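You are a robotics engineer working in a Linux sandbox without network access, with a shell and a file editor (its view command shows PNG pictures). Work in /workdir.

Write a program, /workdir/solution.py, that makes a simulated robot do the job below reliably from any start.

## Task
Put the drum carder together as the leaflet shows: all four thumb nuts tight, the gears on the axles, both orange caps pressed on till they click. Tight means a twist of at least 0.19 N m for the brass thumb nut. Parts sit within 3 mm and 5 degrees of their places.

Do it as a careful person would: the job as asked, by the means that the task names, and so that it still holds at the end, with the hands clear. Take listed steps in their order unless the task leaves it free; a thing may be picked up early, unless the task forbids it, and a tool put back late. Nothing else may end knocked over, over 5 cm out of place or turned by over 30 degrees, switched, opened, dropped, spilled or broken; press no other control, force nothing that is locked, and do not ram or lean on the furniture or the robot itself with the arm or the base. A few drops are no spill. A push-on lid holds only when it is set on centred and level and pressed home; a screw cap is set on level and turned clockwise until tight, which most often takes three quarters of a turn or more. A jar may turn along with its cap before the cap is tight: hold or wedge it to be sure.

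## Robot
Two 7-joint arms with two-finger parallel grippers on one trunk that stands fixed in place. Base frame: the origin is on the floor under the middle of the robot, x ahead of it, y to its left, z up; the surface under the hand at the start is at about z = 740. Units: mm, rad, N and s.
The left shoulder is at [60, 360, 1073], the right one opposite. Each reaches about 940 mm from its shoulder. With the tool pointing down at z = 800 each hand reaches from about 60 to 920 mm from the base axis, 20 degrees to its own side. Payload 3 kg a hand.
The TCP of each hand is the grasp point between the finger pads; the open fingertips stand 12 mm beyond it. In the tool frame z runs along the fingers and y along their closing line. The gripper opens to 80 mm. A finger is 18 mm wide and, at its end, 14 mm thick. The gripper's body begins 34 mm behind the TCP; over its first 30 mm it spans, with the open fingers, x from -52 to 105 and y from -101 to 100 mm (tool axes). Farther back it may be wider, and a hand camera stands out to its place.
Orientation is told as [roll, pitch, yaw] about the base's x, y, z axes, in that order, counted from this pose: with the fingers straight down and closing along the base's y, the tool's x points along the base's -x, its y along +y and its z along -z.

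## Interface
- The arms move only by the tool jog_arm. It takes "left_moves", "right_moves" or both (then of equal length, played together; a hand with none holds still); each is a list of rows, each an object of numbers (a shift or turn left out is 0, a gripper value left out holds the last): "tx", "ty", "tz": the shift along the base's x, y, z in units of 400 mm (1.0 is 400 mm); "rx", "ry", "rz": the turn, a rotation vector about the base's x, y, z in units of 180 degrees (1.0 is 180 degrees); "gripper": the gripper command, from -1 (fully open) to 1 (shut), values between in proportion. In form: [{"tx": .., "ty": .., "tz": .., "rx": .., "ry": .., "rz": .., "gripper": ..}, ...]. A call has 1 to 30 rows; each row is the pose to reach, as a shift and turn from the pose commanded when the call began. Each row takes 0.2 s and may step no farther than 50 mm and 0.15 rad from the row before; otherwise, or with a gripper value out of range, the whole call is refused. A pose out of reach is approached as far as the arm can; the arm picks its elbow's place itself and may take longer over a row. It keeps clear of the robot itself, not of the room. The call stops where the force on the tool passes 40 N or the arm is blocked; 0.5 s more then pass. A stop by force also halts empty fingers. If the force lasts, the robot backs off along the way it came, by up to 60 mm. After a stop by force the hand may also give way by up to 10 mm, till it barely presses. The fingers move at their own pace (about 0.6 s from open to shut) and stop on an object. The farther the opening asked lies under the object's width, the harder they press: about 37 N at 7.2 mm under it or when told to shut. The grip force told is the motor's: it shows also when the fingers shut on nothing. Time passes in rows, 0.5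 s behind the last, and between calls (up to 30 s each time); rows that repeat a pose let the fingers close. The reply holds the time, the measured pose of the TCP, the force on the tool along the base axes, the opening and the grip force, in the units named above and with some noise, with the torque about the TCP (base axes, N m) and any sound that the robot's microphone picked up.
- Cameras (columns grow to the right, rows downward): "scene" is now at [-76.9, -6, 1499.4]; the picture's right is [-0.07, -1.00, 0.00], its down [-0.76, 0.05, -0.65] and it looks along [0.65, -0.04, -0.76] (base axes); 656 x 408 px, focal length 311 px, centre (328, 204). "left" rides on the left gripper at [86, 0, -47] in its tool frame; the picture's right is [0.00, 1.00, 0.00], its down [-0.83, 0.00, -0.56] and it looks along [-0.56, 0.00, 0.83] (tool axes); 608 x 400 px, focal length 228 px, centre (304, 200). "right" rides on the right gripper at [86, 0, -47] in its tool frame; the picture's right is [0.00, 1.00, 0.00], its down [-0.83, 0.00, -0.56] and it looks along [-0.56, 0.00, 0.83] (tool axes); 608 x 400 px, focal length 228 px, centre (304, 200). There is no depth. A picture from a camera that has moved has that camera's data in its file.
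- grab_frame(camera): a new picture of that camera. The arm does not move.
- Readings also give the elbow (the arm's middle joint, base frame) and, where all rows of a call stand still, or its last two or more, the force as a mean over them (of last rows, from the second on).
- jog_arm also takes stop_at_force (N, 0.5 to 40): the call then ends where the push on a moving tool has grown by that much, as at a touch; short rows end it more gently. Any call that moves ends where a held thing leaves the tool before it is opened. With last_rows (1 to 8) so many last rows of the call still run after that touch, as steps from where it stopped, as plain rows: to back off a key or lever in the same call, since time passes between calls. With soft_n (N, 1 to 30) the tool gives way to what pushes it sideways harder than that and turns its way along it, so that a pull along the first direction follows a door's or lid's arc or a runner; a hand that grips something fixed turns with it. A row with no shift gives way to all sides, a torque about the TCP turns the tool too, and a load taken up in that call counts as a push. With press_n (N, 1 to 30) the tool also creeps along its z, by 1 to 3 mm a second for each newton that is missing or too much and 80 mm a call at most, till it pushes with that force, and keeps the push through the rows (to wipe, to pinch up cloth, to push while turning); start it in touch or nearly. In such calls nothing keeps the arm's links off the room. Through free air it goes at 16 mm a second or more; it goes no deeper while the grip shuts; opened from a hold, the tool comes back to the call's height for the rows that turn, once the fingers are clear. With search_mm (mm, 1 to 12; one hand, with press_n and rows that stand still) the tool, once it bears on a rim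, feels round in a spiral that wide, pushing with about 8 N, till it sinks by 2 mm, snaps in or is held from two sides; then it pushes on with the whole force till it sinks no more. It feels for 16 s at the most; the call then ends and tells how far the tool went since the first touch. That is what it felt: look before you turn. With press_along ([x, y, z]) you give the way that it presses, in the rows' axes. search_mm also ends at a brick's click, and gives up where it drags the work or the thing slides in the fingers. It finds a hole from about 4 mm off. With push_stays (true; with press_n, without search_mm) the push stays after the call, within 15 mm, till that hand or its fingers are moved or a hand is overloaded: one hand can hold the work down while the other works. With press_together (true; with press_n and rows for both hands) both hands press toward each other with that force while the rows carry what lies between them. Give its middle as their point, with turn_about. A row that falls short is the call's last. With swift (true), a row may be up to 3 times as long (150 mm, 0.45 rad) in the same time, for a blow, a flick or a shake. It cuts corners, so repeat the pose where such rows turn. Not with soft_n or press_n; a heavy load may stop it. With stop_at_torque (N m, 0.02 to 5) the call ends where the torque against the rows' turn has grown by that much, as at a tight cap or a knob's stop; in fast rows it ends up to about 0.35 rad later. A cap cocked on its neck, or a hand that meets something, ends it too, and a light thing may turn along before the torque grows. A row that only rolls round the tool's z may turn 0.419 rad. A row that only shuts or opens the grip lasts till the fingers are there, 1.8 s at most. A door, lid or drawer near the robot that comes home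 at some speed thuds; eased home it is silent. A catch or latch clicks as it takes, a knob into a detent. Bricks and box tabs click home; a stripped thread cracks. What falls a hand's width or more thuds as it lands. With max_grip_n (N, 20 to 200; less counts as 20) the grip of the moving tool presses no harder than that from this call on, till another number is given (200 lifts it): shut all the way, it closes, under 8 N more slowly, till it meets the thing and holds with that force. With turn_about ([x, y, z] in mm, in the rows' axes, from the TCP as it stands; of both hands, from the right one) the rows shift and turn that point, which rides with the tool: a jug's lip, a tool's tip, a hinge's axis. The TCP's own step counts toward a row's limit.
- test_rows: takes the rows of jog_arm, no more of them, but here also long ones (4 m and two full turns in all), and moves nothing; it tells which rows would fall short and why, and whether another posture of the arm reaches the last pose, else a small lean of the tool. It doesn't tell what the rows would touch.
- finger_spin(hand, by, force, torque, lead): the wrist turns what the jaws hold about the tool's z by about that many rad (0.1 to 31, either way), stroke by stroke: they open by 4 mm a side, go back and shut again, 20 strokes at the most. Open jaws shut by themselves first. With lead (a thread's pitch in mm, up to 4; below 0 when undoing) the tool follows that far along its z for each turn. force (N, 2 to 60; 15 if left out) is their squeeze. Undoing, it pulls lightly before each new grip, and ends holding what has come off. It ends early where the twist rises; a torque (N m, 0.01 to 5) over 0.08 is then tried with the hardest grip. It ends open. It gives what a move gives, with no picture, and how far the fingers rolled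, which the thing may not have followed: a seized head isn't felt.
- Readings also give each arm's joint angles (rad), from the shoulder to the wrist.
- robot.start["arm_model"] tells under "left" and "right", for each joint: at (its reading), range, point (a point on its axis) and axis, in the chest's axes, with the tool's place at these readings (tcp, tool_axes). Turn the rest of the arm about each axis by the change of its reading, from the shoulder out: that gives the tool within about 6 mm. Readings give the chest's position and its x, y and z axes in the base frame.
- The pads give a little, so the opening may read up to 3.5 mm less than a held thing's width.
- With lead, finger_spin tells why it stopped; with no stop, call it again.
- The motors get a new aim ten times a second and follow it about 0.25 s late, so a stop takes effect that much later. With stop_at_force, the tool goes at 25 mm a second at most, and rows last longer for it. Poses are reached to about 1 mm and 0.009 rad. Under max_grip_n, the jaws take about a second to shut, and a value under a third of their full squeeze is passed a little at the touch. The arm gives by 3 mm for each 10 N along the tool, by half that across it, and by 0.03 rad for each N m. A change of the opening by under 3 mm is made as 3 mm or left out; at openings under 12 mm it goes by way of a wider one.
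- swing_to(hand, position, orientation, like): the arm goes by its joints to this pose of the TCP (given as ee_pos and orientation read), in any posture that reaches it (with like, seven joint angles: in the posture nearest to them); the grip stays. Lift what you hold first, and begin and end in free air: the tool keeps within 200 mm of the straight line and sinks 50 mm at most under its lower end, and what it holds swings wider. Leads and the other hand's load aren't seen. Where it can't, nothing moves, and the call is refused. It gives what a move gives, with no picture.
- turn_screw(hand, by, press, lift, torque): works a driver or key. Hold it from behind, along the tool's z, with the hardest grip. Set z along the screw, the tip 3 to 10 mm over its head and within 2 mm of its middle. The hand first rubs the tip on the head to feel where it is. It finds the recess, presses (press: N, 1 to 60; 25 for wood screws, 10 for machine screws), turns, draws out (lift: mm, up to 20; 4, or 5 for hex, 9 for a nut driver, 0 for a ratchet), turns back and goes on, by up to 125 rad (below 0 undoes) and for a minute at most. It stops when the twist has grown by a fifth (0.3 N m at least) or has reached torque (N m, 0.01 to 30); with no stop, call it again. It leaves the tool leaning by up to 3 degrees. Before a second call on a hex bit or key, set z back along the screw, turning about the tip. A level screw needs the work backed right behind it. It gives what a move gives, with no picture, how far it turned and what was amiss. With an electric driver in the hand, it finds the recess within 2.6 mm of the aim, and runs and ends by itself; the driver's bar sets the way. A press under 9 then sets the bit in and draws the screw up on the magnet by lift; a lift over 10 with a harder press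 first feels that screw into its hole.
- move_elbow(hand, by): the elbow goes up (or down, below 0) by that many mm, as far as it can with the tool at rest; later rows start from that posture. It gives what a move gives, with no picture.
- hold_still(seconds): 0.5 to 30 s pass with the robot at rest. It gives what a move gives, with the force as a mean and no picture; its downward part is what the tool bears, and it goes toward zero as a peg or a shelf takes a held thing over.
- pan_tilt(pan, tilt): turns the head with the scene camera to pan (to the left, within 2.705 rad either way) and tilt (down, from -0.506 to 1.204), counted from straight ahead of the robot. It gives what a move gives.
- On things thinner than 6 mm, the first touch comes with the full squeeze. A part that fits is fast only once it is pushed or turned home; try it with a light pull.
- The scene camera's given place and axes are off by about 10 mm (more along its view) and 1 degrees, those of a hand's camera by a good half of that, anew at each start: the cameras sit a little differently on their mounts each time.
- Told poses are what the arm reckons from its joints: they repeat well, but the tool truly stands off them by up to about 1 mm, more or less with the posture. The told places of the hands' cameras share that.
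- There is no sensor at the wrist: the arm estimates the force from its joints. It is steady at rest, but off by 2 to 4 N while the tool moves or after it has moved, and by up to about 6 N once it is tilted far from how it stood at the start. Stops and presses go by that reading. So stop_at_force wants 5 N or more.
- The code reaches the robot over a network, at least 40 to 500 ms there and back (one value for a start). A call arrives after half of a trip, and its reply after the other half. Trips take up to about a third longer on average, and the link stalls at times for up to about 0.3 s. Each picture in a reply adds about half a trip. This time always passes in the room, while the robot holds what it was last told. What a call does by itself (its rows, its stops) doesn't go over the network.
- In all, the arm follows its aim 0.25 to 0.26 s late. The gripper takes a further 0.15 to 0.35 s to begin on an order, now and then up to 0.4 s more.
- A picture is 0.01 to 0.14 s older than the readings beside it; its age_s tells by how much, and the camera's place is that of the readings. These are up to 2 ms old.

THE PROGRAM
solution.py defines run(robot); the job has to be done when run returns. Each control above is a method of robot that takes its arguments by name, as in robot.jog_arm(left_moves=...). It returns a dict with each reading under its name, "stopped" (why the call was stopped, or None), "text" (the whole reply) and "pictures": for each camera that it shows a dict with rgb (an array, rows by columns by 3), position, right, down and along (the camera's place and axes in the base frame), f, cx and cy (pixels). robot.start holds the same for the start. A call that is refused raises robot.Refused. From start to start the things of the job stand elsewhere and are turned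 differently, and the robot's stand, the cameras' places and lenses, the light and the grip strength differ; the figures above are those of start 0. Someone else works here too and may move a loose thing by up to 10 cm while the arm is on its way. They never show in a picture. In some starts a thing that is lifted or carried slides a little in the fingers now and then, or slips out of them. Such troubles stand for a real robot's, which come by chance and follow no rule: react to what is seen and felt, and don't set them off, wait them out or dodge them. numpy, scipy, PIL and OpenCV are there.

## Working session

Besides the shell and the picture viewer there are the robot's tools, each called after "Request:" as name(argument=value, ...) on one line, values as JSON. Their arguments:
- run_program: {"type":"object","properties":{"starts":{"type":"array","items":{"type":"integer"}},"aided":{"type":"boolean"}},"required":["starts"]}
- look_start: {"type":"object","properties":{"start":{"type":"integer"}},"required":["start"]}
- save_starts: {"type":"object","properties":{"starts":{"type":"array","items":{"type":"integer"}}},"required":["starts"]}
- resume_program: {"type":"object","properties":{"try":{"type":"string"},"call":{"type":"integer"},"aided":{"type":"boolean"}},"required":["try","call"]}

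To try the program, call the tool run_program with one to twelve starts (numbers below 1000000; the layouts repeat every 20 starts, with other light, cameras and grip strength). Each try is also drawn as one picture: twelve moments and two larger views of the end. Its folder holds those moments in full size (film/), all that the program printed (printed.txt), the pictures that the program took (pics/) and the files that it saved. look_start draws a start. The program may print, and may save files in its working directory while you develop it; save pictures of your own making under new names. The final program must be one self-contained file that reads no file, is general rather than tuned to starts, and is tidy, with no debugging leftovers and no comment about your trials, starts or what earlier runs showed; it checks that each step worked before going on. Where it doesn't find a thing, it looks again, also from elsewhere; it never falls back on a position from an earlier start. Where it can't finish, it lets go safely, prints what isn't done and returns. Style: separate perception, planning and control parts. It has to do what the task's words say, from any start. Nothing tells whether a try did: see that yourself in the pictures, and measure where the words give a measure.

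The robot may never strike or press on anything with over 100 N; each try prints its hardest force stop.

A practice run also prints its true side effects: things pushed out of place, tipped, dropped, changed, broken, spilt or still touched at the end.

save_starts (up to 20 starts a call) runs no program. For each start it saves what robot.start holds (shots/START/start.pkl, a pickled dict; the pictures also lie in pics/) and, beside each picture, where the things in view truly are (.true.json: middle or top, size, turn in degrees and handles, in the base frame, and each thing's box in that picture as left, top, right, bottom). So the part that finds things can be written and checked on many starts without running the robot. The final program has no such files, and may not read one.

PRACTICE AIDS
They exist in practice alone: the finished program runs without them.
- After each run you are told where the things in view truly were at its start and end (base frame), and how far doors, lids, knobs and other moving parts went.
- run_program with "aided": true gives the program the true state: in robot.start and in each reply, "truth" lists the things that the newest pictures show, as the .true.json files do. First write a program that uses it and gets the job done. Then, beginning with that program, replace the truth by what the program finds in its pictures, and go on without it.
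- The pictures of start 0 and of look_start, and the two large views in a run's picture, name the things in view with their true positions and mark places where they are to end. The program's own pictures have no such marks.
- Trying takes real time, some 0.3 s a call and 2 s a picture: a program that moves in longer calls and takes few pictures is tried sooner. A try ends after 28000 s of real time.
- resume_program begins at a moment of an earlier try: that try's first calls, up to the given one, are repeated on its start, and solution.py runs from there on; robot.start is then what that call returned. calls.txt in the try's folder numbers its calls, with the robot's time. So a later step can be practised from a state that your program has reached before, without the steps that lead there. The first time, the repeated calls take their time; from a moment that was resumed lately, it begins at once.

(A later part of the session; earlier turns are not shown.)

Request:
run_program(starts=[200,201,202,203])

```text
start 200: the program ran to its end; ended at 2014 s after 836 calls; force stops 0; side effects: none; picture: runs/027_start200/film.png
truly, at the start (base frame, mm): carder side wall middle [727.0, 132.0, 781.0], turned -18.0 degrees; green bearing rail middle [698.0, 46.0, 761.0], turned -18.0 degrees; carder side wall middle [712.0, 88.0, 781.0], turned -18.0 degrees; green bearing rail middle [686.0, 8.0, 761.0], turned -18.0 degrees; carder feed chute middle [541.0, 177.0, 769.0], turned -108.0 degrees; large carding drum middle [589.0, -349.0, 797.0], turned -108.0 degrees; small carding drum middle [405.0, -320.0, 777.0], turned -108.0 degrees; packer brush bar middle [500.0, 52.0, 759.0], turned -108.0 degrees; red drum guard middle [516.0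, 104.0, 759.0], turned -108.0 degrees; large white gear middle [440.0, -131.0, 799.0], turned -108.0 degrees; black crank gear middle [395.0, -222.0, 787.0], turned -108.0 degrees; brass thumb nut middle [396.0, 17.0, 748.0], turned -128.0 degrees; brass thumb nut middle [422.0, 87.0, 748.0], turned -174.0 degrees; brass thumb nut middle [419.0, 170.0, 747.0], turned 180.0 degrees; brass thumb nut middle [494.0, -218.0, 754.0], turned -161.0 degrees; orange axle cap middle [599.0, 118.0, 755.0], turned -108.0 degrees
truly, at the end (base frame, mm): carder side wall middle [612.0, -136.0, 799.0], turned -109.0 degrees; green bearing rail middle [677.0, -159.0, 836.0], turned -109.0 degrees; carder side wall middle [677.0, -159.0, 799.0], turned -109.0 degrees; green bearing rail middle [612.0, -136.0, 836.0], turned -109.0 degrees; carder feed chute middle [675.0, -59.0, 790.0], turned -109.0 degrees; large carding drum middle [616.0, -156.0, 824.0], turned -110.0 degrees; small carding drum middle [640.0, -92.0, 824.0], turned -110.0 degrees; packer brush bar middle [621.0, -216.0, 848.0], turned -109.0 degrees; red drum guard middle [666.0, -86.0, 848.0], turned -110.0 degrees; large white gear middle [440.0, -132.0, 799.0], turned -108.0 degrees; black crank gear middle [396.0, -267.0, 771.0], turned -108.0 degrees; brass thumb nut middle [702.0, -87.0, 860.0], turned -134.0 degrees; brass thumb nut middle [588.0, -208.0, 860.0], turned 110.0 degrees; brass thumb nut middle [637.0, -64.0, 860.0], turned -29.0 degrees; brass thumb nut middle [652.0, -230.0, 860.0], turned -1.0 degrees; orange axle cap middle [599.0, 118.0, 755.0], turned -108.0 degrees
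Stopped: the crank gear can't be put down.
Not on the carder: crank gear, white gear, axle cap, axle cap.

start 201: the program ran to its end; ended at 956 s after 603 calls; force stops 0; side effects: none; picture: runs/027_start201/film.png
truly, at the start (base frame, mm): carder side wall middle [727.0, 232.0, 781.0], turned -18.0 degrees; green bearing rail middle [698.0, 146.0, 761.0], turned -18.0 degrees; carder side wall middle [712.0, 188.0, 781.0], turned -18.0 degrees; green bearing rail middle [686.0, 108.0, 761.0], turned -18.0 degrees; carder feed chute middle [541.0, 277.0, 769.0], turned -108.0 degrees; large carding drum middle [589.0, -249.0, 797.0], turned -108.0 degrees; small carding drum middle [405.0, -220.0, 777.0], turned -108.0 degrees; packer brush bar middle [500.0, 152.0, 759.0], turned -108.0 degrees; red drum guard middle [516.0, 204.0, 759.0], turned -108.0 degrees; large white gear middle [440.0, -31.0, 799.0], turned -108.0 degrees; black crank gear middle [395.0, -122.0, 787.0], turned -108.0 degrees; brass thumb nut middle [417.0, 87.0, 754.0], turned 40.0 degrees; brass thumb nut middle [409.0, 244.0, 747.0], turned 87.0 degrees; brass thumb nut middle [495.0, -44.0, 754.0], turned 20.0 degrees; brass thumb nut middle [500.0, 3.0, 754.0], turned -57.0 degrees; orange axle cap middle [599.0, 218.0, 755.0], turned -108.0 degrees
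truly, at the end (base frame, mm): carder side wall middle [611.0, -33.0, 799.0], turned -108.0 degrees; green bearing rail middle [612.0, -33.0, 836.0], turned 72.0 degrees; carder side wall middle [676.0, -53.0, 799.0], turned -108.0 degrees; green bearing rail middle [676.0, -54.0, 837.0], turned -108.0 degrees; carder feed chute middle [672.0, 45.0, 790.0], turned -108.0 degrees; large carding drum middle [617.0, -53.0, 824.0], turned -108.0 degrees; small carding drum middle [637.0, 12.0, 824.0], turned -108.0 degrees; packer brush bar middle [622.0, -112.0, 849.0], turned -108.0 degrees; red drum guard middle [663.0, 20.0, 849.0], turned -108.0 degrees; large white gear middle [440.0, -31.0, 799.0], turned -108.0 degrees; black crank gear middle [395.0, -122.0, 787.0], turned -108.0 degrees; brass thumb nut middle [417.0, 87.0, 754.0], turned 40.0 degrees; brass thumb nut middle [409.0, 244.0, 747.0], turned 87.0 degrees; brass thumb nut middle [462.0, -185.0, 754.0], turned 68.0 degrees; brass thumb nut middle [634.0, 39.0, 863.0], turned -75.0 degrees; orange axle cap middle [599.0, 218.0, 755.0], turned -108.0 degrees
Stopped: jog_arm was refused: row 1 steps farther than a row can; nothing moved.
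Not on the carder: thumb nut, thumb nut, thumb nut, thumb nut, crank gear, white gear, axle cap, axle cap.

start 202: the program ran to its end; ended at 573 s after 296 calls; force stops 0; side effects: none; picture: runs/027_start202/film.png
truly, at the start (base frame, mm): carder side wall middle [677.0, 182.0, 781.0], turned -18.0 degrees; green bearing rail middle [648.0, 96.0, 761.0], turned -18.0 degrees; carder side wall middle [662.0, 138.0, 781.0], turned -18.0 degrees; green bearing rail middle [636.0, 58.0, 761.0], turned -18.0 degrees; carder feed chute middle [368.0, 192.0, 762.0], turned 59.0 degrees; large carding drum middle [539.0, -299.0, 797.0], turned -108.0 degrees; small carding drum middle [355.0, -270.0, 777.0], turned -108.0 degrees; packer brush bar middle [450.0, 102.0, 759.0], turned -108.0 degrees; red drum guard middle [466.0, 154.0, 759.0], turned -108.0 degrees; large white gear middle [390.0, -81.0, 799.0], turned -108.0 degrees; black crank gear middle [345.0, -172.0, 787.0], turned -108.0 degrees; brass thumb nut middle [354.0, 82.0, 748.0], turned 178.0 degrees; brass thumb nut middle [384.0, 11.0, 754.0], turned -108.0 degrees; brass thumb nut middle [469.0, 234.0, 754.0], turned -139.0 degrees; brass thumb nut middle [443.0, 1.0, 754.0], turned -120.0 degrees; orange axle cap middle [549.0, 168.0, 755.0], turned -108.0 degrees
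truly, at the end (base frame, mm): carder side wall middle [696.0, 206.0, 777.0], turned -26.0 degrees; green bearing rail middle [648.0, 96.0, 761.0], turned -18.0 degrees; carder side wall middle [559.0, -82.0, 799.0], turned -107.0 degrees; green bearing rail middle [636.0, 58.0, 761.0], turned -18.0 degrees; carder feed chute middle [368.0, 192.0, 762.0], turned 59.0 degrees; large carding drum middle [539.0, -299.0, 797.0], turned -108.0 degrees; small carding drum middle [355.0, -270.0, 777.0], turned -108.0 degrees; packer brush bar middle [450.0, 102.0, 759.0], turned -108.0 degrees; red drum guard middle [466.0, 154.0, 759.0], turned -108.0 degrees; large white gear middle [390.0, -81.0, 799.0], turned -108.0 degrees; black crank gear middle [345.0, -172.0, 787.0], turned -108.0 degrees; brass thumb nut middle [354.0, 82.0, 748.0], turned 178.0 degrees; brass thumb nut middle [384.0, 11.0, 754.0], turned -108.0 degrees; brass thumb nut middle [469.0, 234.0, 754.0], turned -139.0 degrees; brass thumb nut middle [443.0, 1.0, 754.0], turned -120.0 degrees; orange axle cap middle [549.0, 168.0, 755.0], turned -108.0 degrees
Stopped: no way is found to take the side wall.
Not on the carder: side wall, feed chute, small drum, large drum, bearing rail, bearing rail, drum guard, brush bar, thumb nut, thumb nut, thumb nut, thumb nut, crank gear, white gear, axle cap, axle cap.

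start 203: the program ran to its end; ended at 1887 s after 698 calls; force stops 1, the hardest at 40 N; side effects: none; picture: runs/027_start203/film.png
truly, at the start (base frame, mm): carder side wall middle [727.0, 332.0, 781.0], turned -18.0 degrees; green bearing rail middle [698.0, 246.0, 761.0], turned -18.0 degrees; carder side wall middle [712.0, 288.0, 781.0], turned -18.0 degrees; green bearing rail middle [686.0, 208.0, 761.0], turned -18.0 degrees; carder feed chute middle [541.0, 377.0, 769.0], turned -108.0 degrees; large carding drum middle [589.0, -149.0, 797.0], turned -108.0 degrees; small carding drum middle [405.0, -120.0, 777.0], turned -108.0 degrees; packer brush bar middle [500.0, 252.0, 759.0], turned -108.0 degrees; red drum guard middle [516.0, 304.0, 759.0], turned -108.0 degrees; large white gear middle [440.0, 69.0, 799.0], turned -108.0 degrees; black crank gear middle [395.0, -22.0, 787.0], turned -108.0 degrees; brass thumb nut middle [470.0, -19.0, 754.0], turned 81.0 degrees; brass thumb nut middle [441.0, 310.0, 754.0], turned -179.0 degrees; brass thumb nut middle [445.0, 192.0, 754.0], turned -70.0 degrees; brass thumb nut middle [487.0, 143.0, 754.0], turned -108.0 degrees; orange axle cap middle [599.0, 318.0, 755.0], turned -108.0 degrees
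truly, at the end (base frame, mm): carder side wall middle [613.0, 70.0, 799.0], turned -102.0 degrees; green bearing rail middle [679.0, 56.0, 836.0], turned 78.0 degrees; carder side wall middle [679.0, 56.0, 799.0], turned -102.0 degrees; green bearing rail middle [612.0, 70.0, 836.0], turned -102.0 degrees; carder feed chute middle [665.0, 153.0, 790.0], turned -102.0 degrees; large carding drum middle [619.0, 51.0, 824.0], turned -102.0 degrees; small carding drum middle [634.0, 118.0, 824.0], turned -102.0 degrees; packer brush bar middle [630.0, -8.0, 848.0], turned -102.0 degrees; red drum guard middle [659.0, 126.0, 848.0], turned -102.0 degrees; large white gear middle [440.0, 67.0, 798.0], turned -108.0 degrees; black crank gear middle [389.0, -67.0, 771.0], turned -104.0 degrees; brass thumb nut middle [628.0, 144.0, 860.0], turned 103.0 degrees; brass thumb nut middle [694.0, 130.0, 860.0], turned 179.0 degrees; brass thumb nut middle [663.0, -19.0, 860.0], turned 152.0 degrees; brass thumb nut middle [596.0, -5.0, 860.0], turned -54.0 degrees; orange axle cap middle [599.0, 318.0, 755.0], turned -108.0 degrees
Stopped: the crank gear can't be put down.
Not on the carder: crank gear, white gear, axle cap, axle cap.
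```

```bash
cd /workdir; cut -c1-170 runs/027_start200/log.txt | awk 'NR<=62'
```

```text
   23.6 #17   calibrate True [-1.3 -0.1  6.7] [ 0.2 -0.2 -0.1] cpu 3
   49.9 #34   calibrate True [-0.8  2.4 -5.1] [ 0.2  0.1 -0.1] cpu 2
   49.9 #34      search feed chute True cpu 22
   49.9 #34      search thumb nut True cpu 11
   49.9 #34   stock True cpu 36 [ 651.7 -124.9  747.4   -0.1   -0.  -108.1] []
   49.9 #34   == side wall
   49.9 #34   PLAN side wall left pick [-267   -8   59] y90 l[-5  0] o30 | put [  0 -34  55] y-0 l[0 5] short 0.0 bs None seat 
   84.0 #38      follow [ 0.5 -0.7 -1.3  0.  -0.1 -0.1] r0.80 v 17
   85.5 #40      follow [-0.  0.  0. -0. -0.  0.] r0.80 v 18
   89.9 #42      grip 13.8 err [-0.1 -0.5  0.3  0.  -0.  -0. ]
   89.9 #43      in hand [0.7 1.  0.1] s0.81 66 1 v 19
   98.8 #50      in hand [-0.2 -0.3 -0.2] s0.83 132 1 v 21
   98.8 #50      carder True [ 0.9 -0.1 -1.8  0. ] s0.84 v 21 
  100.4 #52      in hand [-0.2 -0.3 -0.2] s0.83 198 1 v 22
  100.4 #52      carder True [ 0.1 -0.   0.  -0. ] s0.84 v 22 
  104.0 #55      lined up [  0.3  -0.1 104.9   0.1   0.3  -0.1] F [-0.2  1.1 -0.3]
  112.5 #57      letting go [-0.3  0.3  0.9  0.1  0.1 -0.1] F [0.2 1.2 0.7]
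  118.8 #65      carder True [-0.1 -0.1  0.2 -0. ] s0.79 v 25 
  118.8 #65      trace 2 r0.83 [  0.2 -33.4  31.7   0.1   0.   -0. ] v 25
  118.8 #65   MOUNTED side wall (0, -34.0, 31)
  118.8 #65   == side wall
  118.8 #65   PLAN side wall right pick [-221  -10   59] y-90 l[15  0] o30 | put [-1 34 55] y180 l[  0 -15] short 0.0 bs None seat 
  132.3 #72      follow [ 1.2  1.6 -2.5 -0.1  0.  -0.1] r0.75 v 27
  133.7 #74      follow [-0.1 -0.1  0.1  0.1 -0.   0. ] r0.69 v 28
  138.1 #76      grip 13.8 err [ 0.3 -0.8  0.2  0.2  0.1 -0.1]
  138.1 #77      in hand [-0.4  0.1  0. ] s0.87 56 1 v 29
  147.9 #85      in hand [0.  0.4 0.3] s0.86 114 1 v 31
  147.9 #85      carder True [-2.5  1.2 -0.6 -0. ] s0.87 v 31 
  149.5 #87      in hand [0.  0.5 0.4] s0.86 171 1 v 32
  149.5 #87      carder True [ 0.  -0.1  0.1  0. ] s0.87 v 32 
  152.9 #90      lined up [  0.3  -0.5 104.    0.   -0.2  -0.2] F [ 0.7  0.8 -2. ]
  154.2 #91      CAUGHT [  0.5  -0.7 100.9   0.   -0.1  -0.2] F [ 0.4 -1.6 -0.2]
  163.0 #92      felt [ 1.5 -1.4 20.7  0.6 -0.9 -0.3] F [ 0.5 -1.6 -2. ]
  165.4 #93      letting go [ 1.5 -0.7  0.9  0.5 -0.8 -0.1] F [ 1.2  0.  -2.5]
  172.1 #101     carder True [-0.  -0.2  0.2 -0. ] s0.87 v 35 
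  172.1 #101     trace 2 r0.87 [-0.4 34.4 31.7  0.3 -0.1  0.1] v 35
  172.1 #101  MOUNTED side wall (0, 34.0, 31)
  172.1 #101  == feed chute
  172.1 #101  PLAN feed chute right pick [-269 -199   43] y180 l[0 0] o66 | put [-110    0   42] y-180 l[0 0] short 0.0 bs None seat 
  179.8 #107     follow [ 1.1  2.7 -1.9 -0.1 -0.   0.1] r0.74 v 37
  181.4 #109     follow [-0.  -0.1 -0.  -0.  -0.  -0.1] r0.79 v 38
  186.6 #111     grip 49.6 err [ 0.   0.2  0.3 -0.1 -0.2  0.1]
  186.6 #112     in hand [1.4 0.3 0.3] s0.83 77 1 v 39
  192.7 #118     in hand [ 0.  -0.1 -0. ] s0.79 154 1 v 41
  192.7 #118     carder True [0.2 0.5 0.3 0.3] s0.84 v 41 
  195.8 #121     in hand [ 0.2 -0.1  0.1] s0.80 228 1 v 42
  195.8 #121     carder True [-0.   0.2  0.2  0.1] s0.81 v 42 
  199.3 #124     lined up [-0.1 -0.4 14.7 -0.  -0.3  0.1] F [ 0.5 -1.2 -2.2]
  201.2 #125     letting go [-0.4 -0.5  0.7 -0.  -0.3  0.1] F [-0.9  0.3 -0.1]
  207.9 #133     carder True [ 0.  -0.   0.2 -0. ] s0.74 v 45 
  207.9 #133     trace 2 r0.88 [-101.9    0.4    0.9    0.2    0.4   -0.3] v 45
  207.9 #133  MOUNTED feed chute (-102.0, 0, 0)
  207.9 #133  == small drum
  207.9 #133  PLAN small drum right pick [ 261 -148   32] y-90 l[-5  0] o56 | put [-51   0  59] y-90 l[-5  0] short 0.0 bs None seat 
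  216.4 #139     follow [-1.7  0.7 -0.4 -0.  -0.1  0.3] r0.75 v 47
  218.0 #141     follow [ 0.  -0.1  0.   6.8 -2.2 -0. ] r0.73 v 48
  223.1 #143     grip 40.0 err [ 0.2 -0.7 -0.   0.1 -0.1  0.1]
  223.1 #144     in hand [ 0.2 -0.3  0.2] s0.67 100 1 v 49
  225.8 #146  !! SETBACK in travel : the right hand has no safe way
  225.8 #146    placing ('[-51   0  59] y-90 l[-5  0]', np.float64(0.0), (-51.0, 0, 56.5))
  231.4 #151     in hand [ 0.4 -0.   0.2] s0.78 200 1 v 51
  231.4 #151     carder True [-0.3 -1.3 -0.6 -0.4] s0.85 v 51 
```

```bash
cd /workdir && cut -c1-190 runs/027_start200/log.txt | awk '/== crank/{f=1} f' | head -50
```

```text
 1934.6 #785  == crank gear
 1934.6 #785  PLAN crank gear left pick [ 172 -199   53] y-91 l[30 12] o63 | put [ 18 -60  59] y-90 l[30  0] short 0.0 bs 0 seat 
 1952.6 #792     follow [-1.6 -1.7  1.1  0.1  0.  -1.8] r0.76 v 240
 1954.2 #794     follow [ 0.   0.2 -0.7  0.   0.  -0.4] r0.75 v 241
 1959.5 #796     grip 42.2 err [ 0.1  0.1 -0.6 -0.4 -0.2 -0.2]
 1959.5 #797     in hand [-0.   0.4  1.1] s0.64 84 1 v 242
 1966.0 #804     in hand [-0.5  0.3 -0.9] s0.64 154 1 v 244
 1966.0 #804     carder True [ 2.5 -0.  -0.3 -0.1] s0.74 v 244 
 1966.0 #804  !! SETBACK in travel : the left hand has no safe way
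 1966.0 #804    placing ('[ 18 -60  58] y-90 l[30  0]', np.float64(0.0), (18.0, -59, 56.5))
 1972.1 #808     in hand [-0.7  0.4 -0.7] s0.66 158 1 v 246
 1972.1 #808     carder True [ 0.1 -0.1  0.1 -0. ] s0.76 v 246 
 1972.1 #808  !! SETBACK in travel : the left hand has no safe way
 1972.1 #808    placing ('[ 18 -60  58] y-90 l[30  0]', np.float64(0.0), (18.0, -59, 56.5))
 1977.8 #812     in hand [-0.7  0.5 -0.6] s0.67 158 1 v 248
 1977.8 #812     carder True [ 0.   0.1 -0.   0. ] s0.76 v 248 
 1977.8 #812  !! SETBACK in travel : the left hand has no safe way
 1977.8 #812    placing ('[ 18 -60  58] y-90 l[30  0]', np.float64(0.0), (18.0, -59, 56.5))
 1982.6 #816     in hand [-0.6  0.4 -0.6] s0.68 158 1 v 250
 1982.6 #816     carder True [-0.  -0.   0.1  0. ] s0.75 v 250 
 1982.6 #816  !! SETBACK in travel : the left hand has no safe way
 1982.6 #816    placing ('[ 171 -199   54] y-93 l[30 11]', np.float64(0.0), None)
 1989.0 #820     in hand [-0.1 -0.1 -0.7] s0.70 160 1 v 252
 1989.0 #820  !! SETBACK in travel : the left hand has no safe way
 1989.0 #820    placing ('[ 171 -199   54] y-93 l[30 11]', np.float64(0.0), None)
 1993.0 #824     in hand [ 0.  -0.1 -0.9] s0.69 158 1 v 254
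 1993.0 #824  !! SETBACK in travel : the left hand has no safe way
 1993.0 #824    placing ('[ 171 -199   54] y-93 l[30 11]', np.float64(0.0), None)
 1997.0 #828     in hand [-0.1 -0.1 -0.9] s0.69 160 1 v 256
 1997.0 #828  !! SETBACK in travel : the left hand has no safe way
 1997.0 #828    placing ('[ 171 -199   54] y-93 l[30 11]', np.float64(0.0), None)
 1997.0 #828  !! SETBACK in carry_out : the crank gear can't be put down
 2014.0 #835  END
```

```bash
cd /workdir; ls runs | tail -8; wc -l dev/src/*.py dev/hooks.py; cat dev/src/a_geometry.py dev/src/b_models.py
```

```text
023_start0
024_start0
025_start0
026_start0
027_start200
027_start201
027_start202
027_start203
   296 dev/src/a_geometry.py
   192 dev/src/b_models.py
   202 dev/src/c_edges.py
    62 dev/src/d_calibration.py
   123 dev/src/e_finding.py
   217 dev/src/e_scene.py
    99 dev/src/f_reach.py
   351 dev/src/g_planner.py
   132 dev/src/h_control.py
   289 dev/src/i_skills.py
   162 dev/src/j_job.py
   107 dev/hooks.py
  2232 total
import contextlib
import copy
import functools
import itertools
import re
from dataclasses import dataclass, replace

import cv2
import numpy as np
from scipy.ndimage import maximum_filter
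from scipy.optimize import least_squares
from scipy.spatial import ConvexHull
from scipy.spatial.transform import Rotation


# =====================================================================================
# Geometry: poses are 4 x 4 matrices, lengths are in mm
# =====================================================================================

EX, EY, EZ = np.eye(3)


def unit(v):
    v = np.asarray(v, float)
    return v / np.maximum(np.linalg.norm(v, axis=-1, keepdims=True), 1e-12)


def pose(position=(0, 0, 0), rotation=np.eye(3)):
    T = np.eye(4)
    T[:3, :3], T[:3, 3] = rotation, position
    return T


def shift(x=0.0, y=0.0, z=0.0):
    return pose((x, y, z))


def turn(axis, degrees):
    return pose(rotation=Rotation.from_rotvec(unit(axis) * np.radians(degrees)).as_matrix())


def inverse(T):
    return pose(-T[:3, :3].T @ T[:3, 3], T[:3, :3].T)


def apply(T, points):
    return np.asarray(points, float) @ T[:3, :3].T + T[:3, 3]


def moved(T, offset):
    """T shifted along the base axes."""
    return pose(T[:3, 3] + offset, T[:3, :3])


def twisted(T, twist):
    """T shifted by twist[:3] and turned about its own origin by twist[3:], in base axes."""
    return pose(T[:3, 3] + twist[:3], Rotation.from_rotvec(twist[3:]).as_matrix() @ T[:3, :3])


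def twist_between(A, B):
    return np.r_[B[:3, 3] - A[:3, 3], Rotation.from_matrix(B[:3, :3] @ A[:3, :3].T).as_rotvec()]


def gap(A, B):
    """Distance in mm and angle in degrees between two poses."""
    twist = twist_between(A, B)
    return np.linalg.norm(twist[:3]), np.degrees(np.linalg.norm(twist[3:]))


def angle(a, b):
    return np.degrees(np.arccos(np.clip(unit(a) @ unit(b), -1, 1)))


def heading(v):
    return np.degrees(np.arctan2(v[1], v[0]))


def wrap(degrees):
    return (degrees + 180) % 360 - 180


def nearest_rotation(M):
    u, _, vt = np.linalg.svd(M)
    return u @ vt


def aligned(T, own_axis, direction):
    """T turned about its origin by the least angle that lays own_axis along direction."""
    now = T[:3, :3] @ own_axis
    normal = np.cross(now, unit(direction))
    if np.linalg.norm(normal) < 1e-9:
        normal = np.cross(now, np.roll(np.abs(now), 1) + [0.3, 0.2, 0.1])
    return twisted(T, np.r_[0, 0, 0, unit(normal) * np.radians(angle(now, direction))])


def spread(length, step):
    """Evenly spaced midpoints of an interval that is centred on zero."""
    count = max(1, int(round(length / step)))
    return ((np.arange(count) + 0.5) / count - 0.5) * length


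class Box:
    """A block between two limits on each axis. Only outlined solids have edges to match."""

    def __init__(self, x, y, z, colour=None, outlined=True):
        limits = np.array([x, y, z], float)
        self.centre, self.half = limits.mean(1), np.abs(limits[:, 1] - limits[:, 0]) / 2
        self.colour, self.outlined, self.volume = colour, outlined, 8 * self.half.prod()

    def distance(self, points):
        q = np.abs(points - self.centre) - self.half
        return np.linalg.norm(np.maximum(q, 0), axis=-1) + np.minimum(q.max(-1), 0)

    def blocks(self, points, eye):
        ray = eye - points
        ray = np.where(np.abs(ray) < 1e-9, 1e-9, ray)
        a = (self.centre - self.half - points) / ray
        b = (self.centre + self.half - points) / ray
        return np.maximum(np.minimum(a, b).max(-1), 0) < np.minimum(np.maximum(a, b).min(-1), 1)

    def surface(self, step):
        """Points on the faces, with their normals."""
        points, normals = [], []
        for k, side in itertools.product(range(3), (-1, 1)):
            axes = [[side * h] if i == k else spread(2 * h, step) for i, h in enumerate(self.half)]
            grid = np.stack(np.meshgrid(*axes), -1).reshape(-1, 3)
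            points.append(self.centre + grid)
            normals.append(np.tile(side * np.eye(3)[k], (len(grid), 1)))
        return np.vstack(points), np.vstack(normals)

    def hull(self, step):
        """Points on the faces, edges and corners."""
        axes = [np.linspace(-h, h, int(np.ceil(2 * h / step)) + 1) for h in self.half]
        grid = np.stack(np.meshgrid(*axes), -1).reshape(-1, 3)
        return self.centre + grid[(np.abs(grid) > self.half - 1e-6).any(1)]

    def edges(self, eye, step):
        """Edges that face the eye: points, tangents, outward directions, and if on the outline."""
        found = []
        for k, si, sj in itertools.product(range(3), (-1, 1), (-1, 1)):
            i, j = (k + 1) % 3, (k + 2) % 3
            ni, nj, along = si * np.eye(3)[i], sj * np.eye(3)[j], np.eye(3)[k]
            points = (self.centre + ni * self.half[i] + nj * self.half[j]
                      + spread(2 * self.half[k] - 1, step)[:, None] * along)
            found.append(facing_edge(points, along, ni, nj, 2 * self.half[j], 2 * self.half[i], eye))
        return found


class Rod:
    """A cylinder along axis 0, 1 or 2, between two limits, through the point centre."""

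    def __init__(self, axis, radius, limits, centre=(0, 0, 0), colour=None, outlined=True, ends=(-1, 1)):
        self.axis, self.a, self.b = np.roll(np.eye(3), -axis, 0)
        self.radius, self.half = radius, abs(limits[1] - limits[0]) / 2
        self.centre = np.array(centre, float)
        self.centre[axis] = np.mean(limits)
        self.colour, self.outlined, self.ends = colour, outlined, ends
        self.volume = 2 * np.pi * radius ** 2 * self.half

    def distance(self, points):
        d = points - self.centre
        q = np.stack([np.hypot(d @ self.a, d @ self.b) - self.radius, np.abs(d @ self.axis) - self.half], -1)
        return np.linalg.norm(np.maximum(q, 0), axis=-1) + np.minimum(q.max(-1), 0)

    def blocks(self, points, eye):
        frame = np.stack([self.a, self.b, self.axis], 1)
        start, ray = (points - self.centre) @ frame, (eye - points) @ frame
        ray = np.where(np.abs(ray) < 1e-9, 1e-9, ray)
        square = (ray[..., :2] ** 2).sum(-1)
        middle = -(start[..., :2] * ray[..., :2]).sum(-1) / square
        reach = middle ** 2 - ((start[..., :2] ** 2).sum(-1) - self.radius ** 2) / square
        root = np.sqrt(np.maximum(reach, 0))
        a, b = (-self.half - start[..., 2]) / ray[..., 2], (self.half - start[..., 2]) / ray[..., 2]
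        first = np.maximum(np.maximum(middle - root, np.minimum(a, b)), 0)
        return (reach > 0) & (first < np.minimum(np.minimum(middle + root, np.maximum(a, b)), 1))

    def ring(self, radius, step):
        turns = spread(2 * np.pi, min(step / max(radius, 1e-6), 0.55))
        return np.cos(turns)[:, None] * self.a + np.sin(turns)[:, None] * self.b

    def surface(self, step):
        out = self.ring(self.radius, step)
        levels = spread(2 * self.half, step)
        points = [self.centre + out * self.radius + h * self.axis for h in levels]
        normals = [out] * len(levels)
        for side, r in itertools.product((-1, 1), spread(self.radius, step) + self.radius / 2):
            points.append(self.centre + self.ring(r, step) * r + side * self.half * self.axis)
            normals.append(np.tile(side * self.axis, (len(points[-1]), 1)))
        return np.vstack(points), np.vstack(normals)

    def hull(self, step):
        rim = self.centre + self.ring(self.radius, step) * self.radius
        return np.vstack([self.surface(step)[0], rim + self.half * self.axis, rim - self.half * self.axis])

    def edges(self, eye, step):
        out = self.ring(self.radius, step)
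        found = [facing_edge(self.centre + out * self.radius + side * self.half * self.axis,
                             np.cross(self.axis, out), out, side * self.axis,
                             2 * self.half, 2 * self.radius, eye) for side in self.ends]
        x, y = (eye - self.centre) @ self.a, (eye - self.centre) @ self.b
        if np.hypot(x, y) > 1.2 * self.radius:
            for side in (-1, 1):
                t = np.arctan2(y, x) + side * np.arccos(self.radius / np.hypot(x, y))
                normal = np.cos(t) * self.a + np.sin(t) * self.b
                points = self.centre + normal * self.radius + spread(2 * self.half, step)[:, None] * self.axis
                found.append(np.hstack([points, np.tile(np.r_[self.axis, normal, 1], (len(points), 1))]))
        return found


def facing_edge(points, tangent, n1, n2, width1, width2, eye):
    """Rows of point, tangent, outward direction and outline flag for an edge between two faces.

    A crease is left out where one of its faces is too narrow in view to tell its edges apart."""
    tangent, n1, n2 = (np.broadcast_to(v, points.shape) for v in (tangent, n1, n2))
    sight = eye - points
    distance = np.linalg.norm(sight, axis=1)
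    w1, w2 = ((n * sight).sum(1) * w / distance ** 2 for n, w in ((n1, width1), (n2, width2)))
    outline = (w1 > 0) != (w2 > 0)
    keep = outline | (np.minimum(w1, w2) > 0.013)
    return np.hstack([points, tangent, unit(n1 + n2), outline[:, None]])[keep]


class Mark:
    """An outline on a face: a hole's mouth or the border of an inlay."""

    def __init__(self, points, tangents, normal):
        self.centre = points.mean(0)
        self.offsets, self.tangents, self.normal = points - self.centre, tangents, np.array(normal, float)

    @classmethod
    def circle(cls, centre, normal, radius):
        rod = Rod(int(np.argmax(np.abs(normal))), radius, (0, 0))
        out = rod.ring(radius, 2.0)
        return cls(np.array(centre, float) + out * radius, np.cross(rod.axis, out), normal)

    @classmethod
    def line(cls, corners, normal, step=4.0):
        points, tangents = [], []
        for a, b in zip(np.array(corners[:-1], float), np.array(corners[1:], float)):
            places = spread(np.linalg.norm(b - a) - 1, step)
            points.append((a + b) / 2 + places[:, None] * unit(b - a))
            tangents.append(np.tile(unit(b - a), (len(places), 1)))
        return cls(np.vstack(points), np.vstack(tangents), normal)

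    def edges(self, eye, step):
        points = self.centre + self.offsets
        rows = np.hstack([points, self.tangents, np.tile(np.r_[self.normal, 0], (len(points), 1))])
        return [rows[unit(eye - points) @ self.normal > 0.3]]


class Shape:
    """A rigid thing made of solids, with marks on their faces and cuts where edges are missing."""

    def __init__(self, solids, marks=(), cuts=(), bulk=(), step=4.0, grain=6.0):
        self.solids, self.marks, self.cuts, self.step = list(solids), list(marks), list(cuts), step
        self.bulk = list(bulk)
        self.body = self.solids + self.bulk
        self.points = np.vstack([s.hull(grain) for s in self.body])
        self.low, self.high = self.points.min(0), self.points.max(0)
        self.centre = (self.low + self.high) / 2
        self.radius = np.linalg.norm(self.points - self.centre, axis=1).max()

    @classmethod
    def joined(cls, pieces):
        """One shape out of pairs of a shape and its offset."""
        def gathered(name):
            found = [(copy.copy(item), offset) for shape, offset in pieces for item in getattr(shape, name)]
            for item, offset in found:
                item.centre = item.centre + offset
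            return [item for item, _ in found]
        return cls(*map(gathered, ("solids", "marks", "cuts", "bulk")), step=5.0)

    def distance(self, points):
        return np.min([s.distance(points) for s in self.body], 0)

    def blocks(self, points, eye):
        return np.any([s.blocks(points, eye) for s in self.solids], 0)

    def edges(self, eye):
        """The edge samples that the shape itself does not hide from the eye."""
        rows = np.vstack([e for s in self.solids if s.outlined for e in s.edges(eye, self.step)]
                         + [np.zeros((0, 10))])
        for cut in self.cuts:
            rows = rows[cut.distance(rows[:, :3]) > 0]
        rows = np.vstack([rows] + [e for m in self.marks for e in m.edges(eye, self.step)])
        return rows[~self.blocks(rows[:, :3] + 0.6 * rows[:, 6:9], eye)]

    def resting_sides(self):
        """The shape's own directions that can point down on a flat top, but for tall stances."""
        mass = np.average([s.centre for s in self.solids], 0, [s.volume for s in self.solids])
        hull, sides = ConvexHull(self.points - mass), []
        for corners, plane in zip(hull.points[hull.simplices], hull.equations):
            shares = np.linalg.lstsq(corners.T, plane[:3], rcond=None)[0]
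            if shares.min() > -1e-9 and -plane[3] < 47 and all(angle(plane[:3], side) > 5 for side in sides):
                sides.append(plane[:3])
        return sides


# =====================================================================================
# The kit and the hand. The carder's frame lies on top of the base, amid the four studs:
# x runs from the chute to the brush, y from the front to the back, z up. Every part is
# described as it stands in the finished carder, about an origin of its own.
# =====================================================================================

UP, DOWN, FRONT = (0, 0, 1), (0, 0, -1), (0, -1, 0)
SIDES = (-1, 1)
STUD_X, STUD_Y, STUD_TOP = 76.0, 34.0, 102.0
PIN_X, PIN_Y, PIN_TOP = -102.0, 12.0, 12.0
SMALL_AXLE_X, LARGE_AXLE_X, AXLE_Z, AXLE_TIP = -51.0, 18.0, 56.5, -90.5
BOARD_THICKNESS = 7.0


def holes(places, half_height, radius=3.2):
    return [Mark.circle((x, y, s * half_height), (0, 0, s), radius) for x, y in places for s in SIDES]


def base_shape():
    solids = [Box((-122, 122), (-52, 52), (-14.5, 0), "wood")]
    solids += [Rod(2, 2.9, (0, STUD_TOP), (sx * STUD_X, sy * STUD_Y, 0), ends=(1,)) for sx in SIDES for sy in SIDES]
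    solids += [Rod(2, 2.9, (0, PIN_TOP), (PIN_X, s * PIN_Y, 0), ends=(1,)) for s in SIDES]
    label = Mark.line([(x, -52, z) for x, z in ((-36, -14), (36, -14), (36, -3.5), (-36, -3.5), (-36, -14))], -EY)
    return Shape(solids, [label], bulk=[Box((-115, 115), (-45, 45), (-20, -14.5))], step=5.0)


def wall_shape():
    marks, notches = holes([(-STUD_X, 0), (STUD_X, 0)], 31), []
    for x, s in itertools.product((SMALL_AXLE_X, LARGE_AXLE_X), SIDES):
        notches.append(Box((x - 5.4, x + 5.4), (-8, 8), (20.5, 32)))
        marks.append(Mark.line([(x + s * 5.4, -7, 31), (x + s * 5.4, 7, 31)], UP))
        marks.append(Mark.line([(x + a, s * 7, z) for a, z in ((-11.5, 31), (-11.5, 12), (11.5, 12), (11.5, 31))], s * EY))
    return Shape([Box((-88, 88), (-7, 7), (-31, 31), "walnut")], marks, notches)


def rail_shape():
    return Shape([Box((-88, 88), (-7, 7), (-7, 7), "green")], holes([(-STUD_X, 0), (STUD_X, 0)], 7))


def cross_bar_shape(colour, blade):
    return Shape([Box((-7, 7), (-44, 44), (-5, 5), colour), blade], holes([(0, -STUD_Y), (0, STUD_Y)], 5))


def chute_shape():
    return Shape([Box((-14, 14), (-22, 22), (0, 32.5), "wood"), Box((-20, 38), (-25, 25), (32.5, 34), "steel")]
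                 + [Box((-20, 20), (s * 23.5, s * 25), (34, 44), "steel") for s in SIDES], step=3.0)


def drum_shape(radius, colour):
    """radius is that of the wooden core. Cloth and wire teeth lie around it."""
    return Shape([Rod(1, radius + 1.3, (-22, 22), colour=colour), Rod(1, radius, (-24.1, 24.1), colour="wood"),
                  Rod(1, 8, (-25.3, 25.3), outlined=False),
                  Rod(1, 4.7, (AXLE_TIP + 0.5, -25.3), ends=(-1,)), Rod(1, 4.7, (25.3, 42), ends=(1,))],
                 bulk=[Rod(1, radius + 6, (-25, 25))], step=3.0)


def gear_shape(radius, colour, crank=()):
    solids = [Rod(1, radius, (-5.1, 5.1), colour=colour)]
    solids += [Rod(1, 10.8, (s * 5, s * 17.7), colour=colour, ends=(s,)) for s in SIDES]
    return Shape(solids + list(crank), [Mark.circle((0, s * 17.7, 0), s * EY, 5) for s in SIDES], step=3.0)


def crank_solids():
    return [Box((-6, 6), (-17.7, -12.5), (-45.5, -8), "black"),
            Rod(1, 6.7, (-47.5, -17.7), (0, 0, -39.2), "wood", ends=(-1,))]


def nut_shape():
    return Shape([Rod(2, 12.5, (-2.3, 7), colour="brass"), Rod(2, 7, (-7, -2.3), colour="brass", ends=(-1,))],
                 holes([(0, 0)], 7, 2.7), step=2.5)


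def cap_shape():
    return Shape([Rod(1, 8.3, (-8, 8), colour="orange")], [Mark.circle((0, 8, 0), EY, 5.3)], step=2.0)


def cradle(x, y, half_width, near, far, height):
    return [Box((x - half_width, x + half_width), (y + s * near, y + s * far), (0, height)) for s in SIDES]


# The kit's board, the racks on it and the leaflet that leans behind them, about the middle of the board's top.
BOARD = Shape([Box((-299.5, 299.5), (-274.5, 274.5), (-BOARD_THICKNESS, 0))], step=15.0, grain=600.0)
RACKS = Shape([Box((-286, -203), (-42, 28), (0, 13))]
              + cradle(-156.3, -6.5, 29, 41, 49.5, 7) + cradle(-151, -198, 44.5, 14, 22, 7)
              + cradle(231.5, 35, 13, 29, 37, 53) + cradle(261, -149, 13, 29, 37, 33)
              + cradle(71, -198, 19, 7.3, 13.2, 53.5) + cradle(171, -198, 19, 7.3, 13.2, 53.5))
LEAFLET = Shape([Box((-218, 222), (0, 315), (-80, 0))], grain=600.0)
LEAFLET_ON_BOARD = shift(0, 100, 0) @ turn(EX, 60)
TABLE = Shape([Box((-900, 900), (-900, 900), (-200, -BOARD_THICKNESS))], grain=1800.0)


@dataclass(eq=False)
class Kind:
    """What is known of a part before it is seen."""
    name: str
    shape: Shape
    seats: list = ()            # its places in the carder
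    racks: list = ()            # its poses on the board, if it has a rack
    pinches: list = ()          # where it can be held: point, closing axis, width and how much less well
    entry: float = 0.0          # how far from its seat it first meets the studs, the walls or the axle
    way: tuple = UP             # the side from which it goes on
    early: float = 0.0          # how far short of its seat it may be let go
    thread: float = 0.0         # how far from its seat it has to be screwed on
    axis: np.ndarray = None     # the axis about which it looks and fits the same
    turns: list = ()            # other ways round in which it fits
    leanings: tuple = ()        # degrees by which it may lean on a step

    @property
    def stands(self):
        """Whether it stays put on the bare board, the same way up as in the carder."""
        return self.way == UP and self.axis is not EY

    def resting_poses(self):
        sides = self.shape.resting_sides() + [apply(turn(EX, lean), DOWN) for lean in self.leanings]
        if self.axis is not None:
            sides = {round(float(side @ self.axis) * 8): side for side in sides}.values()
        return [aligned(np.eye(4), side, DOWN) for side in sides]

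    def spun(self, T):
        """Poses that come to the same as T."""
        if self.axis is None:
            return [T]
        level = np.cross(EZ, T[:3, :3] @ self.axis)
        T = aligned(T, EX, np.sign(level @ T[:3, 0] + 1e-9) * level) if np.linalg.norm(level) > 0.02 else T
        return [T @ turn(self.axis, degrees) for degrees in range(0, 360, 10)]

    def alike(self, A, B, mm=7, degrees=15):
        """Whether two poses come to nearly the same for this part."""
        turned = gap(A, B)[1] if self.axis is None else angle(A[:3, :3] @ self.axis, B[:3, :3] @ self.axis)
        return gap(A, B)[0] < mm and turned < degrees


BASE = Kind("base", base_shape(), racks=[shift(19.5, 0, 20)])
WALL = Kind("side wall", wall_shape(), [(0, s * STUD_Y, 31) for s in SIDES],
            [shift(x, -7.5, 34) @ turn(EZ, 90) for x in (-221.5, -267.5)],
            [((x, 0, 21), EY, 14, abs(x) / 60) for x in (0, -25, 40)], entry=STUD_TOP)
CHUTE = Kind("feed chute", chute_shape(), [(PIN_X, 0, 0)],
             pinches=[((x, 0, 39), EY, 50, (x + 8) / 30) for x in (-8, 0, 8)], entry=PIN_TOP)
SMALL_DRUM = Kind("small drum", drum_shape(14.1, "blue"), [(SMALL_AXLE_X, 0, AXLE_Z)], [shift(261, -149, 30)],
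                  [((0, 0, 0), EX, 40.2, 0)], entry=27, axis=EY)
LARGE_DRUM = Kind("large drum", drum_shape(40.1, "red"), [(LARGE_AXLE_X, 0, AXLE_Z)], [shift(231.5, 35, 50)],
                  [((0, 0, 25), EY, 50, 0)], entry=53, axis=EY)
RAIL = Kind("bearing rail", rail_shape(), [(0, s * STUD_Y, 69) for s in SIDES],
            [shift(x, -7.5, 14) @ turn(EZ, 90) for x in (-136.3, -176.3)],
            [((x, 0, 3), EY, 14, abs(x) / 120) for x in (-81, -36, 36, 78)], entry=40, early=10, turns=[turn(EZ, 180)])
BAR_PINCHES = [((0, s * 36, 0), EX, 14, 0) for s in SIDES]
GUARD = Kind("drum guard", cross_bar_shape("red", Box((7, 28), (-25, 25), (-5, 0), "red")),
             [(-STUD_X, 0, 81)], [shift(-186, -198.5, 12)], BAR_PINCHES, entry=26, early=4)
BRUSH = Kind("brush bar", cross_bar_shape("wood", Box((-14, -7), (-23, 23), (-4, 3), "black")),
             [(STUD_X, 0, 81)], [shift(-118, -198.5, 12)], BAR_PINCHES, entry=26, early=4)
NUT = Kind("thumb nut", nut_shape(), [(sx * STUD_X, sy * STUD_Y, 93) for sx in SIDES for sy in SIDES],
           pinches=[((0, 0, 2.3), EY, 25, 0)], entry=16, thread=7, axis=EZ, leanings=(22, 50))
BLACK_GEAR = Kind("crank gear", gear_shape(23.6, "black", crank_solids()), [(LARGE_AXLE_X, -59, AXLE_Z)],
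                  [shift(171, -198, 52.3)], [((0, 0, 0), apply(turn(EY, degrees), EX), 47.2, 0) for degrees in range(0, 180, 12)],
                  entry=49, way=FRONT, turns=[turn(EY, degrees) for degrees in range(12, 360, 12)])
WHITE_GEAR = Kind("white gear", gear_shape(44.8, "white"), [(SMALL_AXLE_X, -59, AXLE_Z)], [shift(71, -198, 52.3)],
                  [((0, 0, 34), EY, 10.2, 0)], entry=49, way=FRONT, early=26, axis=EY, turns=[turn(EZ, 180)])
CAP = Kind("axle cap", cap_shape(), [(x, -85.5, AXLE_Z) for x in (SMALL_AXLE_X, LARGE_AXLE_X)],
           [shift(x, -124.5, 8.3) for x in (-164.8, -214.8)],
           [((0, y, 0), EX, 16.6, -y / 20) for y in (-1, -4)], entry=13, way=FRONT, axis=EY)
STEPS = [WALL, CHUTE, SMALL_DRUM, LARGE_DRUM, RAIL, GUARD, BRUSH, NUT, BLACK_GEAR, WHITE_GEAR, CAP]


@functools.lru_cache(None)
def finger_shape(width):
    """Both fingers in the tool frame."""
    solids = []
    for s, inner in itertools.product(SIDES, [width / 2]):
        solids += [Box((-9, 9), (s * inner, s * (inner + 14)), (-6, 12)),
                   Box((-9.5, 9.5), (s * (inner + 7), s * (inner + 20)), (-14, -6)),
                   Box((-10, 10), (s * (inner + 11), s * (inner + 25)), (-22, -14)),
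                   Box((-10.5, 10.5), (s * (inner + 8), s * (inner + 26)), (-34, -22))]
    return Shape(solids)


def pad_outline(width):
    """The edges of the finger pads that the hand's camera sees, in the tool frame."""
    marks = []
    for s in SIDES:
        for normal, *ends in ((EX, (8.9, 2, 10.25), (8.9, 12, 10.25)), (EX, (8.9, 9.3, 9.2), (8.9, 9.3, -4.2)),
                              (EX, (8.9, 14.33, 8.2), (8.9, 14.33, -4.2)), (-EZ, (8.9, 7.97, -5.25), (-7.7, 7.97, -5.25)),
                              (-EZ, (-7.73, 2, -5.25), (-7.73, 7.5, -5.25))):
            marks.append(Mark.line([(x, s * (width / 2 + y), z) for x, y, z in ends], normal, 1.0))
    return Shape([Box((-1, 1), (-1, 1), (-40, -38), outlined=False)], marks)


PALM = Shape([Box((-21, 21), (-101, 101), (-50, -34)), Box((-26, 26), (-102, 102), (-75, -50)),
              Box((-32, 32), (-102, 102), (-104, -75)), Box((-52, -26), (-18, 18), (-82, -45)),
              Box((78, 107), (-15, 15), (-84, -49)), Box((26, 78), (-15, 15), (-110, -60)),
              Rod(2, 48, (-150, -104)), Rod(2, 85, (-260, -150))], grain=25.0)
```

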